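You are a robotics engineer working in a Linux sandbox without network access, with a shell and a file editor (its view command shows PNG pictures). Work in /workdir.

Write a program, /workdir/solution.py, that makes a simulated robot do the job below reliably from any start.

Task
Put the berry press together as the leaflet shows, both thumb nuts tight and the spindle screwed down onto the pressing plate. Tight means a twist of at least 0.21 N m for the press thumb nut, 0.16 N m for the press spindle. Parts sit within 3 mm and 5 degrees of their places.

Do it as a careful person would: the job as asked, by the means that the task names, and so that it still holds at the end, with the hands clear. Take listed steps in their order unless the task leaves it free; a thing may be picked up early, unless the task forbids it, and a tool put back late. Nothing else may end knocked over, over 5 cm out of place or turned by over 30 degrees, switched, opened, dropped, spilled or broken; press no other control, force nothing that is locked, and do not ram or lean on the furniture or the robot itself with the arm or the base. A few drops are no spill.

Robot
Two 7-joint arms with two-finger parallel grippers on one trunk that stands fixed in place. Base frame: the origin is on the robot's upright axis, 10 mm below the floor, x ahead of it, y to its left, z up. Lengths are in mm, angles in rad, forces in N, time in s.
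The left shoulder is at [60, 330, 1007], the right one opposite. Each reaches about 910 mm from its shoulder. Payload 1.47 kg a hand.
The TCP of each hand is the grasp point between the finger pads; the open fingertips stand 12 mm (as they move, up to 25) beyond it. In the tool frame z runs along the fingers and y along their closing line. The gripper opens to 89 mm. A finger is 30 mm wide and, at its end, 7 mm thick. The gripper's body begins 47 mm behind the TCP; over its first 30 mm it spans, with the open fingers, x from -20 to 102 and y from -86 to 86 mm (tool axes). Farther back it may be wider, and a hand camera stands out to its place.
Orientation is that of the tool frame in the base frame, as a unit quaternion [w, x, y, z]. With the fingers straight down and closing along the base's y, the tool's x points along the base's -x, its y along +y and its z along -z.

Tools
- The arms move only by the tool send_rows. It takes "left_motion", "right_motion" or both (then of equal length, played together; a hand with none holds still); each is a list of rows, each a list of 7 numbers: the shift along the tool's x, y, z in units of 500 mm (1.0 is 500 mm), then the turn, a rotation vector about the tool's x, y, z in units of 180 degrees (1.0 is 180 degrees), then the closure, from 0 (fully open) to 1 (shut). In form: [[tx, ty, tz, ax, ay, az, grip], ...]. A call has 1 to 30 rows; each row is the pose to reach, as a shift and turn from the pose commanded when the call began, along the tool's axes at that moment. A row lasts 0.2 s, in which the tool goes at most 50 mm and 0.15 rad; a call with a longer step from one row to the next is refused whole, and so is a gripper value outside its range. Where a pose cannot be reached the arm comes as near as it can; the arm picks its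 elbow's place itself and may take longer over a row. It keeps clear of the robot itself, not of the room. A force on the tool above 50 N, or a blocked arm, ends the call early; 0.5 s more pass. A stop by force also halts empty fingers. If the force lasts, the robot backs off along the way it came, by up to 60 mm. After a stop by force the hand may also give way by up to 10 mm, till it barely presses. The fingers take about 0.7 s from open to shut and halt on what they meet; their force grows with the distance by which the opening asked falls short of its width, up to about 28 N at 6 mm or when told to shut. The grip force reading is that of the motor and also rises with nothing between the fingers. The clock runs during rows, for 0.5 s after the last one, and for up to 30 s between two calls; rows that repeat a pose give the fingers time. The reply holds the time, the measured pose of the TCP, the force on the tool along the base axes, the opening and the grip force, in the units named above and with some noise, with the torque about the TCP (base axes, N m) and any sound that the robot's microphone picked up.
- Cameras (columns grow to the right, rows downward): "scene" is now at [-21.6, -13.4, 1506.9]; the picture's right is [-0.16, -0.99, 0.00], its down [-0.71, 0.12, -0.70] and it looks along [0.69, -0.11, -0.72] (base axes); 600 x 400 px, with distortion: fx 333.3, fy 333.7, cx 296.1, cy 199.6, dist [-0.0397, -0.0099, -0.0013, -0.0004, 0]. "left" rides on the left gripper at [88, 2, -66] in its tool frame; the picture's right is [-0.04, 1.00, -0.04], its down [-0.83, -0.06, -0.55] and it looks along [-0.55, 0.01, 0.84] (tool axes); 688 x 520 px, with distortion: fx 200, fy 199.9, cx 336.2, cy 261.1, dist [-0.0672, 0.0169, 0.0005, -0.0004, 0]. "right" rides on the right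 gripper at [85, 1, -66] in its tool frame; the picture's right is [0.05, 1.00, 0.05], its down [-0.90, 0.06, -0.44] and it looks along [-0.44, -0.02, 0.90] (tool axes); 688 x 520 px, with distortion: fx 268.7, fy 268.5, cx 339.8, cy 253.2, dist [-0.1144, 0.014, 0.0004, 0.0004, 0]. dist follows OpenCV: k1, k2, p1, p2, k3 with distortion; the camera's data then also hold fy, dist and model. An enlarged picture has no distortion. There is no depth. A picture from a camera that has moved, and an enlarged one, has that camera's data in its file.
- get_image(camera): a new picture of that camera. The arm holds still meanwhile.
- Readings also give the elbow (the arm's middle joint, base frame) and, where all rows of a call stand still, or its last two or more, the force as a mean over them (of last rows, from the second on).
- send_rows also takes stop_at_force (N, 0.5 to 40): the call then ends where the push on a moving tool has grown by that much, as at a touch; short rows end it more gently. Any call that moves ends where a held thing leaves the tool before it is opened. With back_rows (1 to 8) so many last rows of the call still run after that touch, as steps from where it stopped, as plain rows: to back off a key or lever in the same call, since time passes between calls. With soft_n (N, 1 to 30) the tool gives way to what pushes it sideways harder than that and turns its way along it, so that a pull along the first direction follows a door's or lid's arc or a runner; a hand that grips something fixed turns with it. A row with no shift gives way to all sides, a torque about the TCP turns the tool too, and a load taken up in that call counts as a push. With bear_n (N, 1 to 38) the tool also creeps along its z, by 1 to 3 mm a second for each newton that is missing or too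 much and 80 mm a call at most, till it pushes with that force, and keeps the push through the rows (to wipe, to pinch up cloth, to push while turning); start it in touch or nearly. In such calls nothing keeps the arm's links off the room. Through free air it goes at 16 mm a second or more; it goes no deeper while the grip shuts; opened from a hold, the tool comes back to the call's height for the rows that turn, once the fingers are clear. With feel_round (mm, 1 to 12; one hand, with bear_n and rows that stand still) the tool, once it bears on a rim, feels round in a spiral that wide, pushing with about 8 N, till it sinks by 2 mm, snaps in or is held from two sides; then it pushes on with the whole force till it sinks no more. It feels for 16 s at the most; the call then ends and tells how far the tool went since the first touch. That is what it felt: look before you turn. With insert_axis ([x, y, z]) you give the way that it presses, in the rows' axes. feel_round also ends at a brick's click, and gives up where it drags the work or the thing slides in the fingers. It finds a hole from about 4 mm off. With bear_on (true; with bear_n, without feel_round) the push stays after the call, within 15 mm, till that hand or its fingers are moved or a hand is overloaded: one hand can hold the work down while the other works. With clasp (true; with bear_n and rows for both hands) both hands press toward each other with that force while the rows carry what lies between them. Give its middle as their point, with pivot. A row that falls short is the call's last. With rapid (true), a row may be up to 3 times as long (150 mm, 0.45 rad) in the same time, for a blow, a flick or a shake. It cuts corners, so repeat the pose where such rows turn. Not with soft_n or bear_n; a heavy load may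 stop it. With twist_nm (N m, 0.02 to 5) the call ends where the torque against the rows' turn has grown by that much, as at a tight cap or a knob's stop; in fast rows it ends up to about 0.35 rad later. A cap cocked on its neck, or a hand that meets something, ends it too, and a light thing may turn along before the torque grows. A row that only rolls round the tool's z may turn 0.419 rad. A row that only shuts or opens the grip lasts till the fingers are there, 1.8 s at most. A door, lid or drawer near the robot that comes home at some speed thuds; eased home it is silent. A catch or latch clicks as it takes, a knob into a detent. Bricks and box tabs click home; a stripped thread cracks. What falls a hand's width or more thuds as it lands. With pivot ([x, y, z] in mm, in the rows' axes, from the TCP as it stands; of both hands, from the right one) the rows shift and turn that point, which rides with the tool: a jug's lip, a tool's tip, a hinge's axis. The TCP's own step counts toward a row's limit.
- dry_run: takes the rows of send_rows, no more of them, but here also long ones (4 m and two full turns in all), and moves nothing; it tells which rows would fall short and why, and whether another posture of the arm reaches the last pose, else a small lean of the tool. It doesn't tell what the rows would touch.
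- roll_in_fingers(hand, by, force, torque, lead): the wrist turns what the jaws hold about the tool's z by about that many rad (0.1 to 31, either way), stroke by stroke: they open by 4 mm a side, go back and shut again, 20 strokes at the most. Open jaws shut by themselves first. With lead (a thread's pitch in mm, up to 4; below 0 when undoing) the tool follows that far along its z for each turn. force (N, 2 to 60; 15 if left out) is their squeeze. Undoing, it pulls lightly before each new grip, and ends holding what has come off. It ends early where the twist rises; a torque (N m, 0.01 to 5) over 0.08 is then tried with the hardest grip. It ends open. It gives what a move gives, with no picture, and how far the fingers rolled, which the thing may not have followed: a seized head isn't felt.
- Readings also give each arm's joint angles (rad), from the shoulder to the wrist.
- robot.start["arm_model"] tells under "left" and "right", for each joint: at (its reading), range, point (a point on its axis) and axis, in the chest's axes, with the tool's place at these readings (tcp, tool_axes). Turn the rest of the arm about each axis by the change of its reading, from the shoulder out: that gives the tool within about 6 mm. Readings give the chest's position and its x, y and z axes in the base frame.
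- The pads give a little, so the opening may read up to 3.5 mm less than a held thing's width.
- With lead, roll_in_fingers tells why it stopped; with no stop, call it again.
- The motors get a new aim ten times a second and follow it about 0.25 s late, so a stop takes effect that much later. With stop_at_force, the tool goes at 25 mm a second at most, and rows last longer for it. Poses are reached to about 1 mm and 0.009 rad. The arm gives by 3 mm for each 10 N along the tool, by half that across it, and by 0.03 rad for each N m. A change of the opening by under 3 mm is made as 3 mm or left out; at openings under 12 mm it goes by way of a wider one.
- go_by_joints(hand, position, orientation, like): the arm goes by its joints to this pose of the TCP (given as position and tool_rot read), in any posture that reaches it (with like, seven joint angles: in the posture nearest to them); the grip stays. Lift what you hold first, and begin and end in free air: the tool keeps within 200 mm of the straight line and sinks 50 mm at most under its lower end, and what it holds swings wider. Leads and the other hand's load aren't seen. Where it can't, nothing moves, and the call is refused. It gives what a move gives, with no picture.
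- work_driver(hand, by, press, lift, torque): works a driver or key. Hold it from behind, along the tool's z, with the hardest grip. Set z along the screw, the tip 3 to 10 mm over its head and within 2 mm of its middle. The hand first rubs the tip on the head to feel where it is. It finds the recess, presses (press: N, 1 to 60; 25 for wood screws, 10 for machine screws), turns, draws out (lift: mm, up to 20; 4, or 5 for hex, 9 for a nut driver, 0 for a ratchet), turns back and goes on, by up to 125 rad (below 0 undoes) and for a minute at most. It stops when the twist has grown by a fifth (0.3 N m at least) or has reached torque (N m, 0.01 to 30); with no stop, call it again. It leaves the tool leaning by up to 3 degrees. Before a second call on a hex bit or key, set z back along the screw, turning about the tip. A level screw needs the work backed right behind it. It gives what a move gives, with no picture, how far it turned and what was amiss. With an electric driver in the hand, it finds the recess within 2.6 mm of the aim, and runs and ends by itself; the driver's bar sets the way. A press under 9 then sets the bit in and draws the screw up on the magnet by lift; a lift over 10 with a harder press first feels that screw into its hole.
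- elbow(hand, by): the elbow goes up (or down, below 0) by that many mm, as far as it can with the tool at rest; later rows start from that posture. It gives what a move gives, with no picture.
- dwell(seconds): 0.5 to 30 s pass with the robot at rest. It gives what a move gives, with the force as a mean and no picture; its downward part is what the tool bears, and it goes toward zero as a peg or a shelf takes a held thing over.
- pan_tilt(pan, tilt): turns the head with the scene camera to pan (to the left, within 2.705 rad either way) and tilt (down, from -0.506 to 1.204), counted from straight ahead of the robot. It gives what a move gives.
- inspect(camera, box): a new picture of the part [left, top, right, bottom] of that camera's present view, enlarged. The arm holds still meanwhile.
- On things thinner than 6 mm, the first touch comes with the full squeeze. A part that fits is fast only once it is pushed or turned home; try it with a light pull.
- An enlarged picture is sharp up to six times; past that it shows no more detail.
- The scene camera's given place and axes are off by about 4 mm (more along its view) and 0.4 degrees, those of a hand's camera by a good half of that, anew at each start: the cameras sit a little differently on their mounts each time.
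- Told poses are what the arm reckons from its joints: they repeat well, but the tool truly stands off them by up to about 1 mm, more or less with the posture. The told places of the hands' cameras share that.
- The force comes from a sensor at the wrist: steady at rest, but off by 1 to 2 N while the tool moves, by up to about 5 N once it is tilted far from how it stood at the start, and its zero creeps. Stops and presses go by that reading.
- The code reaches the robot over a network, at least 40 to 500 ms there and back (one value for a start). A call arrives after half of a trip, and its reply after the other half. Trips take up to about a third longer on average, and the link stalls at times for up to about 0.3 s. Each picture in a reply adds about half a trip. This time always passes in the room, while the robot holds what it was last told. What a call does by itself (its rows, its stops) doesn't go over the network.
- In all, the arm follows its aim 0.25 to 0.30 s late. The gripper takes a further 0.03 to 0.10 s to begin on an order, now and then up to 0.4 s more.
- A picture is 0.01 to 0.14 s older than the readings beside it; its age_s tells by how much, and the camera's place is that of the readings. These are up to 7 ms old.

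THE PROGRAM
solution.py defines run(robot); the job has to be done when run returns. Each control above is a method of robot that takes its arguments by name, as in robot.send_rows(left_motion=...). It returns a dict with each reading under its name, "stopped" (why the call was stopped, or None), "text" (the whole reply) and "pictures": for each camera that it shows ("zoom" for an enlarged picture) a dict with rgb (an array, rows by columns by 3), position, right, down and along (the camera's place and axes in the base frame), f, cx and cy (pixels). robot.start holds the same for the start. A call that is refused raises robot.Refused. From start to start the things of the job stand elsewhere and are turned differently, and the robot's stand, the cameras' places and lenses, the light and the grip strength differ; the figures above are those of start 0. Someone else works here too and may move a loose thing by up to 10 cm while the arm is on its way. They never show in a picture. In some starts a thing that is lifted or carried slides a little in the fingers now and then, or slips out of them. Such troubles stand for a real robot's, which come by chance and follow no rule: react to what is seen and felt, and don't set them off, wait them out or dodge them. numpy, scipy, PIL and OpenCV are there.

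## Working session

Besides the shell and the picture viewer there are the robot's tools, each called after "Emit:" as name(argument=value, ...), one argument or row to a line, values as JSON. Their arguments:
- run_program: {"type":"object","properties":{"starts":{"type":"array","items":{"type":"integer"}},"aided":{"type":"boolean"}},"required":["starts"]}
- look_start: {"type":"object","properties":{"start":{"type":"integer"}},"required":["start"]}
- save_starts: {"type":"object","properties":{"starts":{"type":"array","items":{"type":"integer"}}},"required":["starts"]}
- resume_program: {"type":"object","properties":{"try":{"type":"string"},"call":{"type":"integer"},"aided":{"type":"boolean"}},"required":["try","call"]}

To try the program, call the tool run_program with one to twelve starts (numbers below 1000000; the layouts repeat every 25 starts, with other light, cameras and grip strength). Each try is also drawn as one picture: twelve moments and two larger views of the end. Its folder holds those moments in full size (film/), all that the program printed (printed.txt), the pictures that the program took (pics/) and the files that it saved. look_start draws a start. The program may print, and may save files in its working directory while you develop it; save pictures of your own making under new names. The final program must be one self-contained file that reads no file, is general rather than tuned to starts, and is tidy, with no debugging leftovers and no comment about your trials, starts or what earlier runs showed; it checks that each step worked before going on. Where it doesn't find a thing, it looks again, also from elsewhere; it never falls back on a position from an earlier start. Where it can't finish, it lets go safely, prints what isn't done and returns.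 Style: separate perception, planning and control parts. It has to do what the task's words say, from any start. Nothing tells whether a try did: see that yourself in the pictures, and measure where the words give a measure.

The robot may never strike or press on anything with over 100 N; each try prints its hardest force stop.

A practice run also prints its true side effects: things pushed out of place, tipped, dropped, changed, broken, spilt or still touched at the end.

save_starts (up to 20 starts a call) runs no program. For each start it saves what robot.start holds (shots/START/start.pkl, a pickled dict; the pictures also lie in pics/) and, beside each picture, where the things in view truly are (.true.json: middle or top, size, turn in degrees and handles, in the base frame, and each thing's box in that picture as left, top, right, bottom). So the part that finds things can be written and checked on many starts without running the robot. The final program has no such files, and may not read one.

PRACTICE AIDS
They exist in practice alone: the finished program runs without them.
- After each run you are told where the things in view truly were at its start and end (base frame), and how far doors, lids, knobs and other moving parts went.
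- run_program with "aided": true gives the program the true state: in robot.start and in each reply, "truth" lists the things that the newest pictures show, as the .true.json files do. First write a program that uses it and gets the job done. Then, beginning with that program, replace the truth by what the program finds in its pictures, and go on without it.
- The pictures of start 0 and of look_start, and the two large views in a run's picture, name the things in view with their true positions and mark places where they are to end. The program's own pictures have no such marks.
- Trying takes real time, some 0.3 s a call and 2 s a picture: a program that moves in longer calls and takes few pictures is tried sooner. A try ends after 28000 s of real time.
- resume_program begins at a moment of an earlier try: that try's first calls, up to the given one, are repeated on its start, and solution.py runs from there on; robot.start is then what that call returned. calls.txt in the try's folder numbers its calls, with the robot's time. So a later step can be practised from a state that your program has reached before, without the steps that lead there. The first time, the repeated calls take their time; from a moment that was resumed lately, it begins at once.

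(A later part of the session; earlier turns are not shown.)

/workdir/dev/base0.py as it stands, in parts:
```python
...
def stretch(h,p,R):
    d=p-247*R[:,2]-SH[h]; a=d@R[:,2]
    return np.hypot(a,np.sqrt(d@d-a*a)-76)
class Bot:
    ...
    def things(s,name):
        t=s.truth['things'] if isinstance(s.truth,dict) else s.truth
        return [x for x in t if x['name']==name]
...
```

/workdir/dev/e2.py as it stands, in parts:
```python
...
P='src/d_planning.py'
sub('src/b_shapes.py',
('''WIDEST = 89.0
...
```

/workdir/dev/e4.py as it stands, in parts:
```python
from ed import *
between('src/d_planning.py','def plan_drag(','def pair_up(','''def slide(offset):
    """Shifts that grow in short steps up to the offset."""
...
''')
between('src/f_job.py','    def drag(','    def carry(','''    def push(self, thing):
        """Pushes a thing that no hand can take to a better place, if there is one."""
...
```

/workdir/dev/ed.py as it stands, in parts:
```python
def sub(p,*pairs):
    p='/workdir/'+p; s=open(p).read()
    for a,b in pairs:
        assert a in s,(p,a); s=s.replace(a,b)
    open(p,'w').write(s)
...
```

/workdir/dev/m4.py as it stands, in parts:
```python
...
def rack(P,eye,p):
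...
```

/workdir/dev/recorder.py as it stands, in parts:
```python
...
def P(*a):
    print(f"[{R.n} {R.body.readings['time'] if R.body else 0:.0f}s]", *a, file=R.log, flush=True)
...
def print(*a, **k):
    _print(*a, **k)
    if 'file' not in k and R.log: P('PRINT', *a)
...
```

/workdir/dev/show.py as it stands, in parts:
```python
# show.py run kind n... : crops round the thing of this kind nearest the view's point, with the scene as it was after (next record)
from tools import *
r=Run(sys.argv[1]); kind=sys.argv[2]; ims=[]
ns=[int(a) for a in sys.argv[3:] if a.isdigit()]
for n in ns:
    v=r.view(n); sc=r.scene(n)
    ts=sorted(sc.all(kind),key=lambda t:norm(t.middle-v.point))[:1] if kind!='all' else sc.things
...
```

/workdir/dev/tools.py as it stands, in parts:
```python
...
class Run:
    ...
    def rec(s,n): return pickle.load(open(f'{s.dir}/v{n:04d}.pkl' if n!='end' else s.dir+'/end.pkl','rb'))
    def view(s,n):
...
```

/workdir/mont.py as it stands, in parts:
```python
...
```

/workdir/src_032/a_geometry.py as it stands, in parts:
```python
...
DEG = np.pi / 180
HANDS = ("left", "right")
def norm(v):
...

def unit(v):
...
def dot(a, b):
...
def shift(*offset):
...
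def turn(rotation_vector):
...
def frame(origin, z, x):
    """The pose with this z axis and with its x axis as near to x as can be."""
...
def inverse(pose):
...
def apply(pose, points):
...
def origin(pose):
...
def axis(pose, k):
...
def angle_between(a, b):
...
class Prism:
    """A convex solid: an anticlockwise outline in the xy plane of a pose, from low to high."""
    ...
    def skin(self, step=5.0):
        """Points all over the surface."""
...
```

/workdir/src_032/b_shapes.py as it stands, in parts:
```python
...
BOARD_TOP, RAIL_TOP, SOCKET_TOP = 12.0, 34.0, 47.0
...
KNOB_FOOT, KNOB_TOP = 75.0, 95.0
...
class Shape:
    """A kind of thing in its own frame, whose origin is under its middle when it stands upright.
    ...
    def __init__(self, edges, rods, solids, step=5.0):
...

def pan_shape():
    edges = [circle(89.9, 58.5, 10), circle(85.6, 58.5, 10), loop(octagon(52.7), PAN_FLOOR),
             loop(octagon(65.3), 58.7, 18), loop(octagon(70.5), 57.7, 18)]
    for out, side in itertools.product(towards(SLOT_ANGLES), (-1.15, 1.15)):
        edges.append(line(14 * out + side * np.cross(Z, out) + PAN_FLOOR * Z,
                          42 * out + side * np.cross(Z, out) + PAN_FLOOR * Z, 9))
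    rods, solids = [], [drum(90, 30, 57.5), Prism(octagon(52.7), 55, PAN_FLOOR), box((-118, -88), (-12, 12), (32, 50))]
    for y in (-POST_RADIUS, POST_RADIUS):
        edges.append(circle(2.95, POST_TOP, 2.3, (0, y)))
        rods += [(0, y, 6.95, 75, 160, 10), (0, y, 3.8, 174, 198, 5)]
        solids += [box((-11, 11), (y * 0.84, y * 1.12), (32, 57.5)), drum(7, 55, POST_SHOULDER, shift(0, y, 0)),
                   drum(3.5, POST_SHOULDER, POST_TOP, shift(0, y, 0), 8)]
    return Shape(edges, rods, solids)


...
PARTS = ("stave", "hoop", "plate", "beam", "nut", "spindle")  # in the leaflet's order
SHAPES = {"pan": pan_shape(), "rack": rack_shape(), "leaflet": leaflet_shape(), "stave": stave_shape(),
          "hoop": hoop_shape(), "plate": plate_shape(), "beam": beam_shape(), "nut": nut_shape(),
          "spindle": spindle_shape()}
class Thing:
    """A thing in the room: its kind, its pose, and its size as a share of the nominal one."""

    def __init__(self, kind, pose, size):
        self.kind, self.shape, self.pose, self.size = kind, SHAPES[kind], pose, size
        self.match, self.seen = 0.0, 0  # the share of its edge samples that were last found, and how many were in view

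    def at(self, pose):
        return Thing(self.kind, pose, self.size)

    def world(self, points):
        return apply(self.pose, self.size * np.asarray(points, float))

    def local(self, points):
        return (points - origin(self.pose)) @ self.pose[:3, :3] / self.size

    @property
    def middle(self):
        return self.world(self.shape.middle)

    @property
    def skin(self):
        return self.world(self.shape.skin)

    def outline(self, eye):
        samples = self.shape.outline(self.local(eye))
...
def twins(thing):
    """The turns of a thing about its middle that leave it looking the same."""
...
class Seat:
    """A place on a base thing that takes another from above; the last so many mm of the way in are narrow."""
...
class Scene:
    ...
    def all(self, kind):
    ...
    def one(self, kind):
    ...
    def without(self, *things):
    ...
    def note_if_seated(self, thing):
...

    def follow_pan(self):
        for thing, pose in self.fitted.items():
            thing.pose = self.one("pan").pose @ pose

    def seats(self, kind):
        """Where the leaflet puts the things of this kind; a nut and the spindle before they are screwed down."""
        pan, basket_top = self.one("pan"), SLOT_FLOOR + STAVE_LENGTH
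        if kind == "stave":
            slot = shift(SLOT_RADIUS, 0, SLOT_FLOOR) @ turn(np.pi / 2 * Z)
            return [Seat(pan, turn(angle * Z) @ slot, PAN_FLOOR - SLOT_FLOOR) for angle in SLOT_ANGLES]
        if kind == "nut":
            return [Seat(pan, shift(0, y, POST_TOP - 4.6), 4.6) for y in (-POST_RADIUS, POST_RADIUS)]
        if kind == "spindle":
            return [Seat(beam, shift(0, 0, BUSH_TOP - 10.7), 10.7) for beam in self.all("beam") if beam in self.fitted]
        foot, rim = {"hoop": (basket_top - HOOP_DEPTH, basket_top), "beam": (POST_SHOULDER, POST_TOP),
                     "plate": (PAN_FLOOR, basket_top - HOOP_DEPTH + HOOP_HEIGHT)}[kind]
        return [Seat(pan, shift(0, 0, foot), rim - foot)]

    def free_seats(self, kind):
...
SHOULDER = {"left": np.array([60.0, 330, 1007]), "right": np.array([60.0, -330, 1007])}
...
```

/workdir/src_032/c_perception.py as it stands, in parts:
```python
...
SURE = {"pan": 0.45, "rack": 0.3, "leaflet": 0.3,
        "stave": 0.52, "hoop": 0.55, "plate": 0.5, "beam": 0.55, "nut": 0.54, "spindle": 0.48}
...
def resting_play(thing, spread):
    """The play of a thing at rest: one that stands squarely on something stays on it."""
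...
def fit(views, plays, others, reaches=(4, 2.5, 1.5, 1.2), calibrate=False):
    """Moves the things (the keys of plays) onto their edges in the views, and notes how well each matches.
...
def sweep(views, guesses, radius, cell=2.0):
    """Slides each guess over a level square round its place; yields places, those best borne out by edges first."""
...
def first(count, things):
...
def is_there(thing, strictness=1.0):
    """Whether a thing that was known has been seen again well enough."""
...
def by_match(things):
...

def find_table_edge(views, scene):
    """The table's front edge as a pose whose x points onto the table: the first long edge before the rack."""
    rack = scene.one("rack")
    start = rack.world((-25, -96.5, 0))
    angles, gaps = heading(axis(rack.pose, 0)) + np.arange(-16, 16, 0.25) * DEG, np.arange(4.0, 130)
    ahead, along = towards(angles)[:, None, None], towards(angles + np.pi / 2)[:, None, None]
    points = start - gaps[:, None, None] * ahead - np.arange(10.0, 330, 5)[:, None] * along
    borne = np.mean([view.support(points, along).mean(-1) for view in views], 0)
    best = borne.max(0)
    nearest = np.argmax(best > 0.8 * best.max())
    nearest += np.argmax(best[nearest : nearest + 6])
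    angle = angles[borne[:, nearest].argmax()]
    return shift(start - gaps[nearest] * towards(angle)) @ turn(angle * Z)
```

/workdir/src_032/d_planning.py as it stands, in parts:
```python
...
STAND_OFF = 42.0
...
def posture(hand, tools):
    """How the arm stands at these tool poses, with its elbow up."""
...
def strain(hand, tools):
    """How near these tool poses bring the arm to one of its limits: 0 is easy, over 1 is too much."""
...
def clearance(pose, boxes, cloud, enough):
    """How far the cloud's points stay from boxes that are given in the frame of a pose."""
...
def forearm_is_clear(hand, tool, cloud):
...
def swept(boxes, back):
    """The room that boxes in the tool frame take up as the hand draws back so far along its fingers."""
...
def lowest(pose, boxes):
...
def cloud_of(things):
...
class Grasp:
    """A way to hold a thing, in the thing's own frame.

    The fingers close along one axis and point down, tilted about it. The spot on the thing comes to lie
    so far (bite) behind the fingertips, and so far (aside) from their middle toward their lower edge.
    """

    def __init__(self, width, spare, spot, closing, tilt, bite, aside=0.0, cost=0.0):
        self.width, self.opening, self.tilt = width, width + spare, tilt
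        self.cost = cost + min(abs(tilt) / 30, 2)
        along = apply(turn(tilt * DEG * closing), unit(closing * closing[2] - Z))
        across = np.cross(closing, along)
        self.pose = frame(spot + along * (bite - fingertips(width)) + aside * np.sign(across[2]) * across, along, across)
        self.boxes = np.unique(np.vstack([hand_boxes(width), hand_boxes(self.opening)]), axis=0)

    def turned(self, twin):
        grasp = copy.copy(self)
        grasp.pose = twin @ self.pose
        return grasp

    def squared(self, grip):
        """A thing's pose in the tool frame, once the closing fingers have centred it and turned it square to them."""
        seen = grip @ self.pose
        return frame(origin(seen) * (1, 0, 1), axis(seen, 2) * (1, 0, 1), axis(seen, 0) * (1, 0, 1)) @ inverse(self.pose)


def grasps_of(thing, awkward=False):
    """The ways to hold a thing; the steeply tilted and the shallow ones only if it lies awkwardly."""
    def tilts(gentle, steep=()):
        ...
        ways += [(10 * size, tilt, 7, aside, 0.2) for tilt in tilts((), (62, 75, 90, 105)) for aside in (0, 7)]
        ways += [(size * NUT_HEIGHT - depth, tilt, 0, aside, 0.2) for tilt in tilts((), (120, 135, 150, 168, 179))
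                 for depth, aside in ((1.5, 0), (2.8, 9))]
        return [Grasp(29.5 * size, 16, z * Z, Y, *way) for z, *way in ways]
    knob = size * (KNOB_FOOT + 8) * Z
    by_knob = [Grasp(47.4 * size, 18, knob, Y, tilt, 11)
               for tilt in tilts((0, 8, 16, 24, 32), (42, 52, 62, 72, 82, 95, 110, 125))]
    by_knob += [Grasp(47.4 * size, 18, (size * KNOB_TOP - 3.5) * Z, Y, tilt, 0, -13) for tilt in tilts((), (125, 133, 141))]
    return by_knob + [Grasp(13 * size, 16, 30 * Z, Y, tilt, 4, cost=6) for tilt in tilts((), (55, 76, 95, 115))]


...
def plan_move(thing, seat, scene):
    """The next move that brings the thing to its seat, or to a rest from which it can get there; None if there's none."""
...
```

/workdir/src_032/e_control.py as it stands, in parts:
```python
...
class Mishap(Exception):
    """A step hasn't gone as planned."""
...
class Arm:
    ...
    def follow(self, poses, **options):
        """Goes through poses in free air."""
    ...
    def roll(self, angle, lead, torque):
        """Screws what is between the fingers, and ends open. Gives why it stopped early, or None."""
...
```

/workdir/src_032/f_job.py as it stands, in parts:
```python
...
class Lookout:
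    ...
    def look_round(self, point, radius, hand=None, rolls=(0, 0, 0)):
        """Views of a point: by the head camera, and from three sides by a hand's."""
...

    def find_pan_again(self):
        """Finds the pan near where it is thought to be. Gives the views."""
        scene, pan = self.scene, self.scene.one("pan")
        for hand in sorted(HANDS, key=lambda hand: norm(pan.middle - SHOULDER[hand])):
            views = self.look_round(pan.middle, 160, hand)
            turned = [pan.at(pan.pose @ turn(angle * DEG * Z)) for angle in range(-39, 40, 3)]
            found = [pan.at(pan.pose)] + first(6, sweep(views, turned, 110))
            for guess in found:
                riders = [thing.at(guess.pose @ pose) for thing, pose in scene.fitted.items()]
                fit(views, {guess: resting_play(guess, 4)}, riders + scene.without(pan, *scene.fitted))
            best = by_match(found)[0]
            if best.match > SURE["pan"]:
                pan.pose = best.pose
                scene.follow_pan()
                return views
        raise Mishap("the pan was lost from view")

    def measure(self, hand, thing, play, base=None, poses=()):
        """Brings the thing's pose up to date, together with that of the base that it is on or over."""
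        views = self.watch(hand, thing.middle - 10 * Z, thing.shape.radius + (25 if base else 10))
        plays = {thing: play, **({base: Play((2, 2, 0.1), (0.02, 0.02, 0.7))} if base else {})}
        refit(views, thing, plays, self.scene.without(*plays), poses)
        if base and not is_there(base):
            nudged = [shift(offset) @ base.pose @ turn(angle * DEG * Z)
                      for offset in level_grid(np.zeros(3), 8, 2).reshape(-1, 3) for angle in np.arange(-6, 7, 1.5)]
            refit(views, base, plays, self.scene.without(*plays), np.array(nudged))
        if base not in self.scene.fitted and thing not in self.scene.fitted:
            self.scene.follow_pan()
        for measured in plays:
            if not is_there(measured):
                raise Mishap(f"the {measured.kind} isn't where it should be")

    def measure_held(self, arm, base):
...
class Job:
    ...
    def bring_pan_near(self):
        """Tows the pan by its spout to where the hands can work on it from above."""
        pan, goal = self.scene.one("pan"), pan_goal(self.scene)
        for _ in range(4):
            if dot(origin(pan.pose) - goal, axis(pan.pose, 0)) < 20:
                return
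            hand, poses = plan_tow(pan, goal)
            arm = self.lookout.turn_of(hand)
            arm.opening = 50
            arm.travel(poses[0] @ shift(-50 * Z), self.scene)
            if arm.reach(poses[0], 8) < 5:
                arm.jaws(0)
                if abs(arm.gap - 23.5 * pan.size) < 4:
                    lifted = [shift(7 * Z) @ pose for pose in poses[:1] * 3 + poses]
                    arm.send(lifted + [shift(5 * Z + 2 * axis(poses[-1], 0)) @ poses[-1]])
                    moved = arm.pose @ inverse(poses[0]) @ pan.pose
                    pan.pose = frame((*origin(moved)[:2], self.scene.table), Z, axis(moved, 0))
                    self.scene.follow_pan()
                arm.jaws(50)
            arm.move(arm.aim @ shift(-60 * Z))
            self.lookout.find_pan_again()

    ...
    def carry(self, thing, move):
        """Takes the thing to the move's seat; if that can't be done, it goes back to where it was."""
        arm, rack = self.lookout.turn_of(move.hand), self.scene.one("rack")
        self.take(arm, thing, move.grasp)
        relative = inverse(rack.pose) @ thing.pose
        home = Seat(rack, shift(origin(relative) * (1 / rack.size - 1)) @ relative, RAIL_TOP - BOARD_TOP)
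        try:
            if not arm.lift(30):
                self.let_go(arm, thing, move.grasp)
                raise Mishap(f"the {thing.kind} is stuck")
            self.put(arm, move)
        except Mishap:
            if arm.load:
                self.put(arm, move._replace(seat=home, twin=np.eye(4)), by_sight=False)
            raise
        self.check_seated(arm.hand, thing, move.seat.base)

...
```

```bash
cd /workdir && for s in 200 203 201 217 206 208; do echo == $s; n=$(grep -n "PRINT the" runs/032_start$s/log.txt | tail -1 | cut -d: -f1); sed -n "$((n-9)),$((n+60))p" runs/032_start$s/log.txt | grep -E "plan_|PRINT|refit" -A0 | cut -c1-170;  sed -n "$((n-6)),$((n))p" runs/032_start$s/log.txt | grep -v "look " | cut -c1-150; done; cat dev/tools.py
```

```text
== 200
[377 748s] refit 0.0s [375, 376, 377]
--
[380 754s] PRINT the fingers met something on their way to the nut; looking again
--
[401 794s] refit 0.3s [395, 397, 399, 401]
--
[401 794s] refit 0.1s [395, 397, 399, 401]
--
[401 794s] plan_move 0.4s nut [590.4 274.4 769.5] yaw -180.0 tilt 0.5 s 0.989 m 0.76/249 -> left tilt -24 w 29 goal [ 599.9 -203.7  946. ] on pan
[377 748s] refit 0.0s [375, 376, 377]
        nut [590.7 274.7 768.3] yaw 180.0 tilt 1.3 s 0.989 m 0.67/155
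[378 750s]     send_rows left 2 {'stop_at_force': 8} [582.3, 256.7, 830.9] F [-0.1, -0.5, -0.5] gap 44.8 j567 [-0.511, 0.75, 1.826]   
[379 751s]     send_rows left 2 {'stop_at_force': 8} [582.1, 256.9, 832.0] F [0.1, -0.2, -0.4] gap 44.8 j567 [-0.513, 0.747, 1.819]   
[380 754s]     send_rows left 9 {'stop_at_force': 5} [588.5, 269.5, 796.9] F [-0.4, 0.2, -0.8] gap 44.8 j567 [-0.536, 0.66, 1.834]  stopped in row 9 (
[380 754s] PRINT the fingers met something on their way to the nut; looking again
== 203
[351 684s] refit 0.0s [349, 350, 351]
--
[355 692s] PRINT the fingers didn't close on the nut; looking again
--
[376 738s] refit 0.3s [370, 372, 374, 376]
--
[376 738s] refit 0.1s [370, 372, 374, 376]
--
[376 738s] refit 0.1s [370, 372, 374, 376]
--
[376 738s] plan_move 0.2s nut [641.3 242.6 738. ] yaw 180.0 tilt 0.7 s 0.984 m 0.71/187 -> right tilt 32 w 29 goal [ 573.8 -309.1  925.5] on pan
[352 687s]     send_rows right 2 {'stop_at_force': 8} [563.8, 236.1, 799.5] F [0.5, 0.1, 0.4] gap 45.3 j567 [-0.199, 0.536, 0.18]   
[353 688s]     send_rows right 2 {'stop_at_force': 8} [563.3, 236.2, 798.3] F [0.2, -0.2, 0.3] gap 45.3 j567 [-0.204, 0.527, 0.188]   
[354 691s]     send_rows right 8 {'stop_at_force': 5} [574.6, 247.1, 761.4] F [0.3, -0.3, 0.6] gap 45.3 j567 [-0.202, 0.52, 0.178]   
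[354 691s]       off aim [-1.  -1.3 -2. ] [-0.1  0.  -0.1]
[355 692s]     send_rows right 2  [574.8, 247.0, 761.8] F [0.3, -0.3, 0.5] gap 0.0 j567 [-0.202, 0.518, 0.178]   
[355 692s]       off aim [-0.8 -1.4 -1.6] [-0.1  0.  -0.1]
[355 692s] PRINT the fingers didn't close on the nut; looking again
== 201
[466 1190s] refit 0.5s [464, 465, 466]
--
[466 1190s] PRINT the spindle isn't where it should be; looking again
--
[487 1241s] refit 0.3s [481, 483, 485, 487]
--
[487 1241s] plan_move 1.3s spindle [609.5 356.5 748.3] yaw -131.3 tilt 76.5 s 0.930 m 0.67/625 -> left tilt -62 w 44 goal [599.8 -72.  903.9] on beam
--
[492 1255s] refit 0.0s [490, 491, 492]
[466 1190s] refit 0.5s [464, 465, 466]
        spindle [608.3 351.5 748.9] yaw -102.4 tilt 73.6 s 0.930 m 0.30/468
        rack [661.5 199.3 754.6] yaw 3.5 tilt 0.0 s 0.930 m 0.67/229
[466 1190s] PRINT the spindle isn't where it should be; looking again
== 217
[520 1233s] refit 0.6s [518, 519, 520]
--
[520 1233s] PRINT the spindle isn't where it should be; looking again
--
[542 1278s] refit 0.3s [536, 538, 540, 542]
--
[542 1278s] plan_move 0.5s spindle [673.3 269.9 759.3] yaw 166.6 tilt 76.0 s 0.930 m 0.61/641 -> left tilt 32 w 44 goal [ 607.8 -159.2  914.1] on beam
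--
[547 1290s] refit 0.0s [545, 546, 547]
[520 1233s] refit 0.6s [518, 519, 520]
        spindle [668.6 269.4 764.3] yaw -157.5 tilt 75.7 s 0.930 m 0.35/405
        rack [668.4  95.8 765.4] yaw -0.5 tilt 0.0 s 0.930 m 0.72/228
[520 1233s] PRINT the spindle isn't where it should be; looking again
== 206
[289 507s] PRINT the hoop isn't where it should be; looking again
[284 500s]       off aim [ 2.3  0.9 -0.3] [ 0.4 -0.3  0.2]
[285 502s]     send_rows right 10 {'stop_at_force': 6} [690.3, -558.0, 788.2] F [-0.7, -0.3, 0.1] gap 17.6 j567 [0.471, 1.134, 0.229]  stopped in row 
[286 503s]     send_rows right 4 {'stop_at_force': 6} [690.3, -557.7, 788.2] F [-0.1, -0.1, -0.5] gap 17.6 j567 [0.468, 1.134, 0.229]  stopped in row 
[287 504s]     send_rows right 4 {'stop_at_force': 6} [690.4, -557.6, 788.2] F [-0.6, 0.0, -0.1] gap 17.6 j567 [0.466, 1.136, 0.23]  stopped in row 3 
[288 506s]     send_rows right 2  [690.4, -557.5, 788.2] F [-0.7, 0.1, -0.3] gap 32.6 j567 [0.466, 1.136, 0.23]   
[289 507s]     send_rows right 5  [692.5, -556.4, 830.1] F [-0.3, 0.5, -0.6] gap 32.6 j567 [0.44, 1.216, 0.246]   
[289 507s] PRINT the hoop isn't where it should be; looking again
== 208
[380 700s] PRINT the plate isn't where it should be; looking again
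--
[398 730s] refit 0.4s [390, 392, 394, 398]
--
[398 730s] plan_move 0.1s plate [ 662.8 -441.3  805.8] yaw -180.0 tilt 0.4 s 0.988 m 0.83/424 -> right tilt 8 w 35 goal [ 583.9 -199.5  808.1] on pan
[375 693s]     send_rows right 6 {'stop_at_force': 8} [663.7, -436.4, 881.6] F [-0.5, -0.1, -1.5] gap 30.8 j567 [0.126, 1.056, -0.051]   
[376 694s]     send_rows right 2 {'stop_at_force': 8} [664.0, -436.4, 882.2] F [-0.3, 0.2, -1.8] gap 30.8 j567 [0.126, 1.072, -0.059]   
[377 695s]     send_rows right 2 {'stop_at_force': 8} [663.3, -437.3, 882.8] F [-0.4, 0.3, -1.7] gap 30.8 j567 [0.117, 1.059, -0.045]   
[378 696s]     send_rows right 11 {'stop_at_force': 5} [664.1, -437.9, 879.7] F [-0.8, -0.1, -0.1] gap 30.8 j567 [0.119, 1.054, -0.047]  stopped in ro
[379 698s]     send_rows right 2  [664.0, -438.0, 879.6] F [-0.4, 0.0, -0.1] gap 51.3 j567 [0.12, 1.054, -0.049]   
[380 700s]     send_rows right 5  [663.4, -436.9, 921.8] F [-0.5, -0.2, -0.1] gap 51.3 j567 [0.108, 1.152, -0.04]   
[380 700s] PRINT the plate isn't where it should be; looking again
import sys,pickle,glob,time,json; sys.path.insert(0,'/workdir')
import core
from core import *
from mont import mont
np.set_printoptions(precision=1,suppress=True,linewidth=200)
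NAMES = dict(pan='press pan', stave='basket stave', hoop='basket hoop', plate='pressing plate', beam='press beam', nut='press thumb nut', spindle='press spindle', rack='stave board')
def rgb(v):
    o=np.float32([[0.58, 0.58, 0.58], [1.2, -1.2, 0], [0.55, 0.55, -1.1]])
    return v.rgb if hasattr(v,'rgb') else np.clip((v.image@np.linalg.inv(o).T)**2/255,0,255).astype(np.uint8)
def draw(v,things,others=(),k=1.5):
    im=cv2.resize(rgb(v)[...,::-1],None,fx=k,fy=k,interpolation=cv2.INTER_CUBIC)
    for t in things:
        p,_=t.outline(origin(v.pose)); p=p[v.shows(p,[o for o in list(things)+list(others) if o is not t])]
        for u in v.project(p): cv2.circle(im,tuple(int(round(x)) for x in ((u+.5)*k-.5)*16),20,(0,255,0),-1,cv2.LINE_AA,4)
    return im
def crop(v,things,others=(),k=3,r=None):
    t=things[0]; im=draw(v,things,others,k); u=(v.project(t.middle)+.5)*k; h=int(k*(r or 1.3*t.shape.radius)*v.focal/apply(inverse(v.pose),t.middle)[2])
    return cv2.getRectSubPix(im,(2*h,2*h),tuple(map(float,u)))
def desc(t,truth=()):
    s = f"{t.kind} {t.middle} yaw {np.degrees(heading(axis(t.pose,0))):.1f} tilt {np.degrees(angle_between(axis(t.pose,2),Z)):.1f} s {t.size:.3f} m {t.match:.2f}/{t.seen}"
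    c = [x for x in truth if x['name'] == NAMES.get(t.kind)]
    if c:
        x = min(c, key=lambda x: norm(x['centre'] - t.middle)); s += f" | err {t.middle - x['centre']} true yaw {x['yaw']} tilt {x['tilt']}"
    return s
class Run:
    def __init__(s,name):
        s.dir=glob.glob(f'/workdir/runs/{name}')[0]; s.cams={}
        s.ns=sorted(int(f[-8:-4]) for f in glob.glob(s.dir+'/v????.pkl'))
    def rec(s,n): return pickle.load(open(f'{s.dir}/v{n:04d}.pkl' if n!='end' else s.dir+'/end.pkl','rb'))
    def view(s,n):
        d=s.rec(n); d['pic']['rgb']=cv2.imdecode(d['pic']['rgb'],1); c=d['name']
        if c not in s.cams: s.cams[c]=Camera(c,d['pic'],np.eye(4))
        s.cams[c].error=d['error'].copy()
        class B: readings=d['readings']
        v=View(s.cams[c],d['pic'],d['point'],[x for h in HANDS for x in Arm(B,h).solids()]); v.rgb=d['pic']['rgb']; v.n=n; v.truth=d['truth']; v.point=d['point']; v.tools={h:Arm(B,h).pose for h in HANDS}; v.where=d['where']
        return v
    def scene(s,n):
        d=s.rec(n); sc=Scene(); sc.things=[Thing(*t) for t in d['things']]; sc.table,sc.size,sc.table_edge=d['table'],d['size'],d['edge']; return sc
import os
if os.path.exists('/workdir/v/a.png'): os.remove('/workdir/v/a.png')
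def sheet(ims,cols=3,w=600,out='/workdir/v/a.png'):
    ims=[cv2.resize(i,(w,int(w*i.shape[0]/i.shape[1])),interpolation=cv2.INTER_AREA) for i in ims]; h=max(i.shape[0] for i in ims)
    ims=[cv2.copyMakeBorder(i,0,h-i.shape[0],0,0,0) for i in ims]; ims+=[ims[0]*0]*(-len(ims)%cols)
    cv2.imwrite(out,np.vstack([np.hstack(ims[i:i+cols]) for i in range(0,len(ims),cols)]))
def true_of(v,kind,near=None):
    c=[x for x in v.truth if x['name']==NAMES[kind]]; return min(c,key=lambda x:norm(x['centre']-(v.point if near is None else near)))
```

```bash
cd /workdir/dev && python3 show.py 032_start214 spindle 641 643 646
```

```text
(no output)
```

View /workdir/v/a.png

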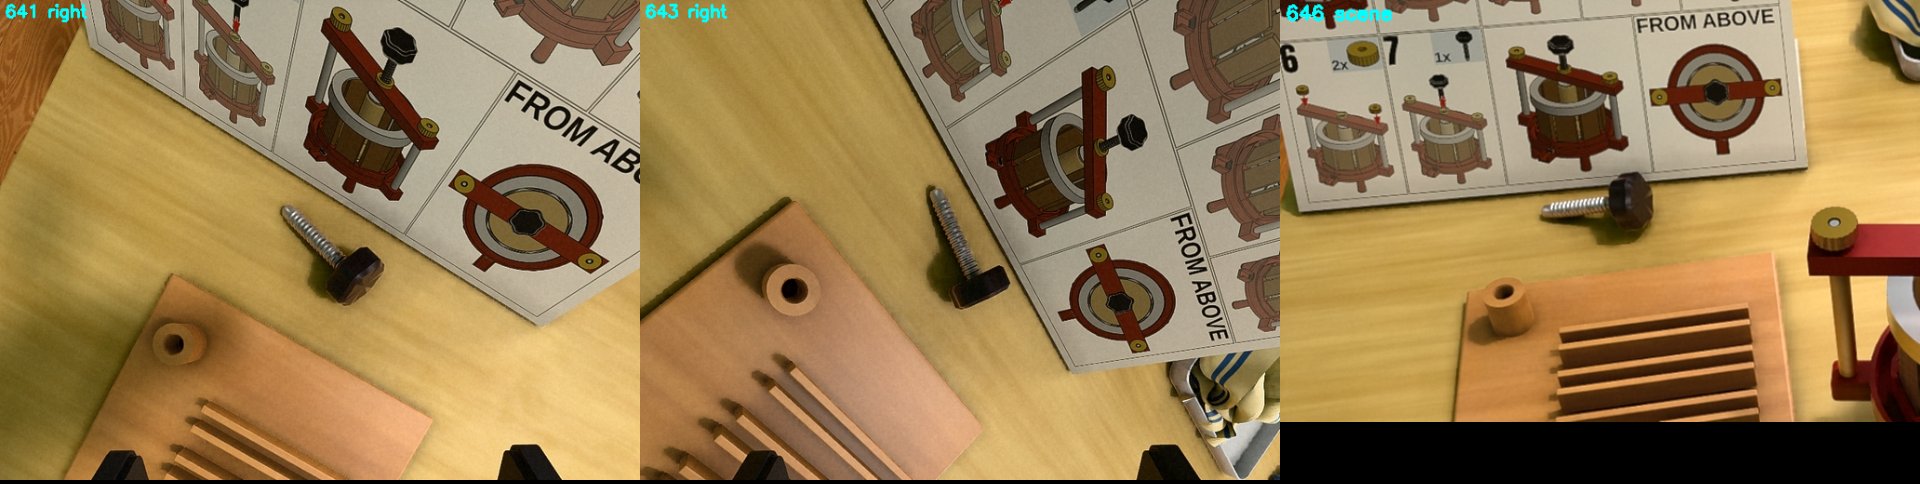

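```bash
cd /workdir/dev && python3 - <<'E'
from ed import *
sub('src/b_shapes.py',
('''def pan_shape():''',
'''def joined(members):
    """One shape made of several, each given with its pose."""
    edges, rods, solids = [], [], []
    for shape, pose in members:
        edges.append(np.hstack([apply(pose, shape.edges[:, :3]), shape.edges[:, 3:] @ pose[:3, :3].T]))
        rods += [(x, y, radius, z, z, 1) for (x, y, z), radius in zip(apply(pose, shape.rods[:, :3]), shape.rods[:, 3])]
        solids += [Prism(solid.ring, solid.low, solid.high, pose @ solid.pose) for solid in shape.solids]
    return Shape(edges, rods, solids)


def pan_shape():'''),
('''    def __init__(self, kind, pose, size):
        self.kind, self.shape, self.pose, self.size = kind, SHAPES[kind], pose, size''',
'''    def __init__(self, kind, pose, size, shape=None):
        self.kind, self.shape, self.pose, self.size = kind, shape or SHAPES[kind], pose, size'''),
('''        return Thing(self.kind, pose, self.size)
''','''        return Thing(self.kind, pose, self.size, self.shape)
'''),
('''    @property
    def middle(self):''','''    def nominal(self, pose):
        """A pose in this thing's frame, as it would be at the nominal size."""
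        relative = inverse(self.pose) @ pose
        return shift(origin(relative) * (1 / self.size - 1)) @ relative

    @property
    def middle(self):'''),
('''    def follow_pan(self):
        for thing, pose in self.fitted.items():
            thing.pose = self.one("pan").pose @ pose
''','''    def press(self):
        """The pan and all that is fitted to it, as one thing."""
        pan = self.one("pan")
        members = [(thing.shape, pan.nominal(thing.pose)) for thing in (pan, *self.fitted)]
        return Thing("pan", pan.pose, pan.size, joined(members))

    def move_press(self, pose):
        """Notes that the pan, with all that is fitted to it, now has this pose."""
        self.one("pan").pose = pose
        for thing, relative in self.fitted.items():
            thing.pose = pose @ relative
'''))
sub('src/d_planning.py',
('''    The fingers close along one axis and point down, tilted about it. The spot on the thing comes to lie
    so far (bite) behind the fingertips, and so far (aside) from their middle toward their lower edge.''',
'''    The fingers close along one axis and point along another, tilted about the first. The spot on the thing comes
    to lie so far (bite) behind the fingertips, and so far (aside) from their middle toward their lower edge.'''),
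('aside=0.0, cost=0.0):','aside=0.0, cost=0.0, pointing=-Z):'),
('unit(closing * closing[2] - Z))','unit(pointing - closing * dot(closing, pointing)))'),
('''    return by_knob + [Grasp(13 * size, 16, 30 * Z, Y, tilt, 4, cost=6) for tilt in tilts((), (55, 76, 95, 115))]''',
'''    by_rod = [Grasp(13 * size, 16, 30 * Z, Y, tilt, 4, cost=6) for tilt in tilts((), (55, 76, 95, 115))]
    beside_rod = size * np.array([-10, 0, (KNOB_FOOT + KNOB_TOP) / 2])
    by_faces = [Grasp((KNOB_TOP - KNOB_FOOT) * size, 18, beside_rod, side * Z, 0, 0, cost=4, pointing=X) for side in (1, -1)]
    return by_knob + by_rod + awkward * by_faces'''))
sub('src/f_job.py',
('''        """Finds the pan near where it is thought to be. Gives the views."""
        scene, pan = self.scene, self.scene.one("pan")
        for hand in sorted(HANDS, key=lambda hand: norm(pan.middle - SHOULDER[hand])):
            views = self.look_round(pan.middle, 160, hand)
            turned = [pan.at(pan.pose @ turn(angle * DEG * Z)) for angle in range(-39, 40, 3)]
            found = [pan.at(pan.pose)] + first(6, sweep(views, turned, 110))
            for guess in found:
                riders = [thing.at(guess.pose @ pose) for thing, pose in scene.fitted.items()]
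                fit(views, {guess: resting_play(guess, 4)}, riders + scene.without(pan, *scene.fitted))
            best = by_match(found)[0]
            if best.match > SURE["pan"]:
                pan.pose = best.pose
                scene.follow_pan()
                return views
        raise Mishap("the pan was lost from view")''',
'''        """Finds the press, as far as it is built, near where it is thought to be. Gives the views."""
        scene, pan, press = self.scene, self.scene.one("pan"), self.scene.press()
        for hand in sorted(HANDS, key=lambda hand: norm(pan.middle - SHOULDER[hand])):
            views = self.look_round(pan.middle, 160, hand)
            best = find_again(views, press, scene.without(pan, *scene.fitted))
            if best.match > SURE["pan"]:
                scene.move_press(best.pose)
                return views
        raise Mishap("the pan was lost from view")'''),
('''        if base not in self.scene.fitted and thing not in self.scene.fitted:
            self.scene.follow_pan()
        for measured in plays:
            if not is_there(measured):
                raise Mishap(f"the {measured.kind} isn't where it should be")
''','''        for measured in plays:
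            if not is_there(measured):
                raise Mishap(f"the {measured.kind} isn't where it should be")
'''),
('''                    pan.pose = frame((*origin(moved)[:2], self.scene.table), Z, axis(moved, 0))
                    self.scene.follow_pan()
''','''                    self.scene.move_press(frame((*origin(moved)[:2], self.scene.table), Z, axis(moved, 0)))
'''),
('''        relative = inverse(rack.pose) @ thing.pose
        home = Seat(rack, shift(origin(relative) * (1 / rack.size - 1)) @ relative, RAIL_TOP - BOARD_TOP)
''','''        home = Seat(rack, rack.nominal(thing.pose), RAIL_TOP - BOARD_TOP)
'''))
sub('src/c_perception.py',
('''def find_table_edge(''','''def find_again(views, thing, others):
    """The likeliest place of a standing thing that may have been shifted and turned a little."""
    turned = [thing.at(thing.pose @ turn(angle * DEG * Z)) for angle in range(-40, 41, 2)]
    found = [thing.at(thing.pose)] + first(8, sweep(views, turned, 110))
    for guess in found:
        fit(views, {guess: resting_play(guess, 4)}, others)
    return by_match(found)[0]


def find_table_edge('''))
E
cd /workdir; sed -i 's/find_pan_again/find_press/' src/f_job.py; grep -n "follow_pan\|def measure" -A0 src/*.py; sed -n '/def measure(/,/def measure_held/p' src/f_job.py
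```

```text
src/f_job.py:161:    def measure(self, hand, thing, play, base=None, poses=()):
--
src/f_job.py:174:    def measure_held(self, arm, base):
    def measure(self, hand, thing, play, base=None, poses=()):
        """Brings the thing's pose up to date, together with that of the base that it is on or over."""
        views = self.watch(hand, thing.middle - 10 * Z, thing.shape.radius + (25 if base else 10))
        plays = {thing: play, **({base: Play((2, 2, 0.1), (0.02, 0.02, 0.7))} if base else {})}
        refit(views, thing, plays, self.scene.without(*plays), poses)
        if base and not is_there(base):
            nudged = [shift(offset) @ base.pose @ turn(angle * DEG * Z)
                      for offset in level_grid(np.zeros(3), 8, 2).reshape(-1, 3) for angle in np.arange(-6, 7, 1.5)]
            refit(views, base, plays, self.scene.without(*plays), np.array(nudged))
        for measured in plays:
            if not is_there(measured):
                raise Mishap(f"the {measured.kind} isn't where it should be")

    def measure_held(self, arm, base):
```

```bash
cd /workdir/dev && python3 - <<'E'
from ed import *
sub('src/b_shapes.py',
('''    def seats(self, kind):''','''    def follow(self, part):
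        """If this thing, whose pose has changed, is a part of the press, the rest has moved with it."""
        if part is self.one("pan") or part in self.fitted:
            self.move_press(part.pose @ inverse(self.fitted.get(part, np.eye(4))))

    def seats(self, kind):'''))
sub('src/f_job.py',
('''        for measured in plays:
            if not is_there(measured):''','''        seen_at = thing.pose
        self.scene.follow(base)
        thing.pose = seen_at
        for measured in plays:
            if not is_there(measured):'''))
E
cd /workdir; ./build.sh dev; cat > dev/t8.py <<'E'
from tools import *
from multiprocessing import Pool
def job(d):
    r=Run(d[8:]); ns=[n for n in r.ns if 'find_pan_again' in r.rec(n)['where'] or 'find_press' in r.rec(n)['where']]; groups=[]; out=[]
    for n in ns:
        if groups and n-groups[-1][-1]<6 and len(groups[-1])<3: groups[-1].append(n)
        else: groups.append([n])
    rng=np.random.default_rng(0)
    for g in groups:
        sc=r.scene(g[0]); vs=[r.view(n) for n in g]
        for k in PARTS:
            for t in sc.all(k): sc.note_if_seated(t)
        t0=time.process_time(); p=sc.press(); oth=sc.without(sc.one('pan'),*sc.fitted); b=find_again(vs,p,oth); dt=time.process_time()-t0
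        errs=[]
        for a in (4,30):
            q=p.at(shift(rng.uniform(-a,a),rng.uniform(-a,a),0)@p.pose@turn(rng.uniform(-a,a)*DEG*Z)); c=find_again(vs,q,oth); errs.append(norm(c.world((0,105,0))-b.world((0,105,0))))
        out.append(f"{len(sc.fitted)}:{b.match:.2f} d{norm(b.world((0,105,0))-p.world((0,105,0))):.1f} e{max(errs):.1f} {dt:.0f}s")
    return d[8:]+' '+' | '.join(out)
if __name__=='__main__':
    with Pool(4) as P:
        for s in P.imap(job,sorted(glob.glob('../runs/'+sys.argv[1]))): print(s,flush=True)
E
cd dev; nproc; timeout 560 python3 t8.py '032_*'
```

```text
2101 solution.py
2
032_start200 0:0.78 d10.7 e0.0 1s | 12:0.74 d0.4 e0.0 4s | 14:0.61 d1.5 e1.0 5s
032_start201 0:0.80 d7.6 e0.0 1s | 13:0.77 d0.2 e0.0 4s | 14:0.77 d0.2 e0.0 5s
032_start202 0:0.76 d3.0 e0.0 1s | 3:0.73 d0.7 e0.0 2s | 9:0.73 d0.6 e0.0 3s | 9:0.72 d0.1 e0.0 3s | 9:0.72 d0.2 e0.0 3s | 14:0.73 d0.3 e0.0 5s
032_start203 0:0.78 d8.4 e0.0 1s | 11:0.76 d0.7 e0.0 4s | 14:0.76 d0.5 e0.0 5s
032_start204 0:0.70 d8.0 e0.0 1s | 14:0.65 d0.3 e0.0 5s
032_start205 0:0.77 d30.5 e0.0 1s | 0:0.76 d1.0 e0.0 1s | 14:0.71 d0.6 e0.0 5s
032_start206 0:0.80 d5.3 e0.0 1s | 8:0.73 d0.6 e0.0 2s | 14:0.76 d0.9 e0.0 5s
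032_start207 0:0.78 d12.3 e0.0 1s | 0:0.77 d1.9 e0.0 1s | 14:0.65 d1.2 e0.1 5s
032_start208 0:0.83 d34.4 e0.0 1s | 0:0.81 d5.5 e0.0 1s | 9:0.75 d0.1 e0.0 3s | 14:0.75 d0.8 e0.0 5s
032_start209 0:0.83 d9.8 e0.0 1s | 14:0.55 d0.6 e0.0 5s
032_start214 0:0.83 d9.7 e0.0 1s | 4:0.78 d0.5 e0.0 2s | 9:0.76 d0.6 e0.0 3s | 13:0.77 d0.8 e0.0 4s
032_start217 0:0.75 d5.4 e0.0 1s | 7:0.72 d1.3 e0.0 2s | 13:0.72 d0.3 e0.0 4s | 14:0.72 d0.3 e0.0 5s
```

```bash
cd /workdir; head -684 runs/032_start209/log.txt | grep -E "^ +(pan|beam|nut|spindle) |roll_in|feel_round" | tail -32 | cut -c1-150
```

```text
        pan [602.8 -85.4 850.2] yaw -3.0 tilt 0.1 s 0.933 m 0.76/426
        beam [ 603.9 -387.8  774.2] yaw 17.6 tilt 0.3 s 0.933 m 0.86/444
        beam [615.  -86.1 953.7] yaw 176.8 tilt 0.4 s 0.933 m 0.88/376
        pan [603.3 -85.7 850.2] yaw -2.9 tilt 0.1 s 0.933 m 0.74/275
        beam [617.  -86.5 911.9] yaw 176.8 tilt 0.4 s 0.933 m 0.87/433
        pan [603.8 -86.1 850.1] yaw -3.0 tilt 0.1 s 0.933 m 0.73/364
        nut [638.5 367.3 751. ] yaw -180.0 tilt 0.8 s 0.933 m 0.77/200
        nut [623.1  11.9 948.7] yaw 154.7 tilt 0.8 s 0.933 m 0.72/80
        pan [603.5 -85.7 850.2] yaw -3.1 tilt 0.1 s 0.933 m 0.71/120
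        nut [621.3  11.7 931.4] yaw 154.2 tilt 0.7 s 0.933 m 0.72/205
        pan [603.2 -85.3 850.2] yaw -3.2 tilt 0.1 s 0.933 m 0.69/130
[360 645s]     roll_in_fingers left 0 {'by': 25, 'lead': 1.25, 'torque': 0.28} [621.1, 11.1, 951.4] F [-0.1, 0.1, 0.5] gap 39.2 j567 [-0.435, 1.374, -
[361 713s]     roll_in_fingers left 0 {'by': 25, 'lead': 1.25, 'torque': 0.28} [621.8, 10.8, 949.4] F [-0.3, 0.3, 0.5] gap 39.2 j567 [-0.129, 1.347, -
        nut [621.3  12.2 925.3] yaw 154.3 tilt 0.8 s 0.933 m 0.68/203
        beam [616.3 -85.  911.9] yaw 176.8 tilt 0.4 s 0.933 m 0.80/295
        nut [780.  367.2 750.9] yaw -180.0 tilt 0.2 s 0.933 m 0.73/122
        nut [ 611.7 -184.5  949. ] yaw 177.0 tilt 0.1 s 0.933 m 0.61/87
        pan [604.  -84.9 850.2] yaw -3.2 tilt 0.1 s 0.933 m 0.72/222
[385 762s]     send_rows left 3 {'bear_n': 4, 'feel_round': 2.5, 'insert_axis': [-0.4071801795044876, -0.000190004750118683, 0.9133478336958425]} [603
        nut [ 606.1 -187.7  932.3] yaw 175.8 tilt 0.4 s 0.933 m 0.72/180
        pan [601.9 -85.5 850.2] yaw -4.0 tilt 0.1 s 0.933 m 0.56/235
[399 846s]     roll_in_fingers right 0 {'by': 25, 'lead': 1.25, 'torque': 0.28} [606.1, -187.3, 953.4] F [-0.1, -1.0, 0.6] gap 42.0 j567 [0.171, 1.168
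[400 915s]     roll_in_fingers right 0 {'by': 25, 'lead': 1.25, 'torque': 0.28} [605.8, -187.2, 950.6] F [-0.2, -0.8, 0.4] gap 42.0 j567 [0.009, 1.147
        nut [ 605.2 -186.9  924.9] yaw 175.8 tilt 0.3 s 0.933 m 0.73/202
        beam [612.4 -88.5 911.9] yaw 175.6 tilt 0.4 s 0.933 m 0.80/289
        spindle [743.3 273.9 799.1] yaw -31.5 tilt 0.4 s 0.933 m 0.81/252
        spindle [614.8 -86.7 974.6] yaw -60.3 tilt 0.5 s 0.933 m 0.56/296
        beam [612.9 -89.3 911.9] yaw 175.6 tilt 0.4 s 0.933 m 0.75/373
        spindle [613.1 -89.2 957.7] yaw -54.5 tilt 0.1 s 0.933 m 0.70/377
        beam [613.1 -89.1 911.9] yaw 175.6 tilt 0.4 s 0.933 m 0.78/349
[439 1039s]     roll_in_fingers right 0 {'by': 25, 'lead': 3.7, 'torque': 0.23} [613.2, -89.0, 995.8] F [-0.2, -0.8, 0.9] gap 65.1 j567 [0.117, 1.347,
[440 1110s]     roll_in_fingers right 0 {'by': 25, 'lead': 3.7, 'torque': 0.23} [613.1, -88.7, 987.9] F [-0.1, -0.9, 0.6] gap 64.4 j567 [-0.003, 1.314
```

```bash
cd /workdir/dev && python3 - <<'E'
from ed import *
sub('src/f_job.py',("if base and not is_there(base):","if base and not is_there(base, strictness=1.8):"))
E
cd ..; ./build.sh dev; cd dev; cat p4.py; cat p6.py; cat > t9.py <<'E'
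from tools import *
r=Run('032_start214')
for n,mid,yaw in ((646,(855.7,-58.5,762.8),-95),(546,(778.5,-14.4,773.9),-37.6)):
    sc=r.scene(n)
    for k in PARTS:
        for t in sc.all(k): sc.note_if_seated(t)
    t=Thing('spindle',turn(yaw*DEG*Z)@turn(75.6*DEG*Y),sc.size); t.pose=shift(mid-t.middle)@t.pose; sc.things.append(t); print(t.skin[:,2].min()-sc.table, t.world(85*Z))
    for k in range(4):
        t0=time.time(); m=plan_move(t,sc.free_seats('spindle')[0],sc)
        print(f'{time.time()-t0:.0f}s', m and (m.hand,m.grasp.tilt,m.grasp.width,origin(m.seat.pose),m.seat.base.kind,axis(t.pose@m.grasp.pose,2)))
        if not m or m.seat.base.kind=='beam': break
        t.pose=m.seat.pose@m.twin
E
python3 t9.py
```

```text
2101 solution.py
# kinematic dry run of the plans on surveyed scenes
from tools import *
import sys
def sim(sc,verbose=True):
    pose={h:waiting_pose(h,sc) for h in HANDS}; out=[]
    for kind in ("stave","hoop","plate","beam","nut","spindle"):
        for it in range(20):
            loose=[t for t in sc.all(kind) if t not in sc.fitted]
            if not loose: break
            t0=time.time()
            for thing,seat in pair_up(loose,sc.free_seats(kind),sc):
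                m=plan_move(thing,seat,sc)
                if m: break
            if not m: out.append(f'{kind} FAIL'); thing.pose=seat.pose; sc.note_fitted(thing); continue
            h=m.hand; T=thing.pose@m.grasp.pose
            o=[x for x in HANDS if x!=h][0]; bad=''
            if route(o,pose[o],waiting_pose(o,sc),40,sc) is None: bad+=' PARK!'
            pose[o]=waiting_pose(o,sc)
            if route(h,pose[h],stand_off(h,T,m.grasp,sc,thing),m.grasp.opening,sc) is None: bad+=' R1!'
            thing.pose=shift(30*Z)@thing.pose; G=m.seat.pose@m.twin@m.grasp.pose
            if route(h,shift(30*Z)@T,eased(h,shift((m.seat.depth+25)*Z)@G),m.grasp.width,sc,thing) is None: bad+=' R2!'
            thing.pose=m.seat.pose@m.twin; pose[h]=stand_off(h,G,m.grasp,sc,thing)
            if m.seat is seat: sc.note_fitted(thing)
            out.append(f"{kind[:2]}:{h[0]}{m.grasp.tilt}{'' if m.seat is seat else '(rest)'}{bad}"+(f'[{time.time()-t0:.0f}s]' if time.time()-t0>4 else ''))
        if kind in THREADS:
            for t in sc.all(kind): h,T,g=screwing_pose(t); out.append(f'screw {h[0]}{posture(h,T).stretch:.0f}')
    print(' '.join(out))
if __name__=='__main__':
  for d in sorted(glob.glob('../runs/019_*'))+['../runs/017_start1']:
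    r=Run(d[8:]); sc=r.scene('end')
    ns=[n for n in r.ns if r.rec(n)['where'].endswith('survey>find>look_round')]; ns=ns[6:9]
    sc.forget(*sc.all('nut'),*sc.all('spindle')); v=[r.view(n) for n in ns]
    for k in('spindle','nut'):
        f=search(v,sc,k,v[0].point,160,sc.lacks(k)); sc.things+=f
        for t in f: print('   ',desc(t,v[1].truth))
    print(d); t=time.time(); sim(sc); print(round(time.time()-t))
from p5 import *
import random
g=random.Random(int(sys.argv[1])); C=pickle.load(open('cases24.pkl','rb')); T0=time.time()
while time.time()-T0<float(sys.argv[2]):
    c=g.choice(C); sc=load(c); t=sc.things[-1]; rack=sc.one('rack')
    if t.kind=='plate' or sys.argv[3:] and t.kind not in sys.argv[3:]: continue
    lie=g.choice({'stave':[90*X,90*Y],'nut':[90*Y,180*Y,25*Y],'spindle':[76*Y]}[t.kind])
    for k in range(200):
        p=np.array([g.uniform(-40,230),g.uniform(-160,260),0.]); on=-25<p[0]<225 and -96<p[1]<153; rails=-9<p[0]<144 and abs(p[1])<70
        if rails and t.kind!='stave': continue
        p[2]=RAIL_TOP if rails else BOARD_TOP*on
        t.pose=turn(g.uniform(0,6.3)*Z)@turn(lie*DEG); t.pose=shift(rack.world(p)-np.r_[t.middle[:2],t.skin[:,2].min()])@t.pose
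        if overlap(t,sc.without(t))<.5 and sc.depth_on_table(t.middle)>0: break
    print(c['name'][9:],t.kind,lie.astype(int),p.astype(int),chain(sc,t)[1],flush=True)
-0.9313453026969682 [852.7 -92.9 771.7]
7s None
10.168654697303054 [805.9 -35.5 782.8]
7s ('left', -110, np.float64(45.107255632004424), array([694.4,  88.7, 752.6]), 'rack', array([ 0.4, -0.3, -0.8]))
1s ('left', 32, np.float64(45.107255632004424), array([ 535.7, -279.4,  921.7]), 'beam', array([ 0. , -0.7, -0.7]))
```

```bash
cd /workdir/dev && cat > t10.py <<'E'
from tools import *
r=Run('032_start214')
n,mid,yaw=(646,(855.7,-58.5,762.8),-95)
sc=r.scene(n)
t=Thing('spindle',turn(yaw*DEG*Z)@turn(75.6*DEG*Y),sc.size); t.pose=shift(mid-t.middle)@t.pose
cloud=cloud_of(sc.things)
for g in grasps_of(t,True)[-2:]:
  for h in HANDS:
    T=t.pose@twins(t)@g.pose; p=posture(h,T); s=strain(h,T)
    for k in np.argsort(s)[:4]:
        print(h,k,f'strain {s[k]:.2f} stretch {p.stretch[k]:.0f} twist {p.twist[k]/DEG:.0f} bend {p.bend[k]/DEG:.0f} roll {p.roll[k]/DEG:.0f} lean {angle_between(axis(T[k],2),-Z)/DEG:.0f} low {lowest(T[k],g.boxes)-sc.table:.0f} room {clearance(T[k],swept(g.boxes,STAND_OFF),cloud,12):.1f}',forearm_is_clear(h,T[k],cloud))
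E
python3 t10.py
```

```text
left 7 strain 1.41 stretch 645 twist 125 bend 29 roll -152 lean 79 low -11 room 0.0 False
left 8 strain 1.53 stretch 649 twist 130 bend 40 roll -156 lean 90 low -35 room 0.0 False
left 4 strain 1.59 stretch 651 twist 18 bend 24 roll -44 lean 47 low 15 room 12.0 False
left 6 strain 1.75 stretch 655 twist 81 bend 13 roll -147 lean 68 low 8 room 0.0 True
right 5 strain 0.47 stretch 606 twist -89 bend 30 roll 95 lean 57 low 11 room 12.0 False
right 4 strain 0.52 stretch 619 twist -60 bend 34 roll 67 lean 47 low 15 room 12.0 False
right 6 strain 1.12 stretch 597 twist -115 bend 35 roll 118 lean 68 low 8 room 0.0 False
right 3 strain 1.37 stretch 644 twist -36 bend 49 roll 43 lean 36 low 18 room 12.0 False
left 7 strain 1.41 stretch 645 twist 125 bend 29 roll 28 lean 79 low -65 room 0.0 False
left 8 strain 1.53 stretch 649 twist 130 bend 40 roll 24 lean 90 low -85 room 0.0 False
left 4 strain 1.59 stretch 651 twist 18 bend 24 roll 136 lean 47 low 13 room 0.0 False
left 6 strain 1.75 stretch 655 twist 81 bend 13 roll 33 lean 68 low -41 room 0.0 True
right 5 strain 0.47 stretch 606 twist -89 bend 30 roll -85 lean 57 low -15 room 0.0 False
right 4 strain 0.52 stretch 619 twist -60 bend 34 roll -113 lean 47 low 13 room 0.0 False
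right 6 strain 1.12 stretch 597 twist -115 bend 35 roll -62 lean 68 low -41 room 0.0 False
right 3 strain 1.37 stretch 644 twist -36 bend 49 roll -137 lean 36 low 18 room 11.3 False
```

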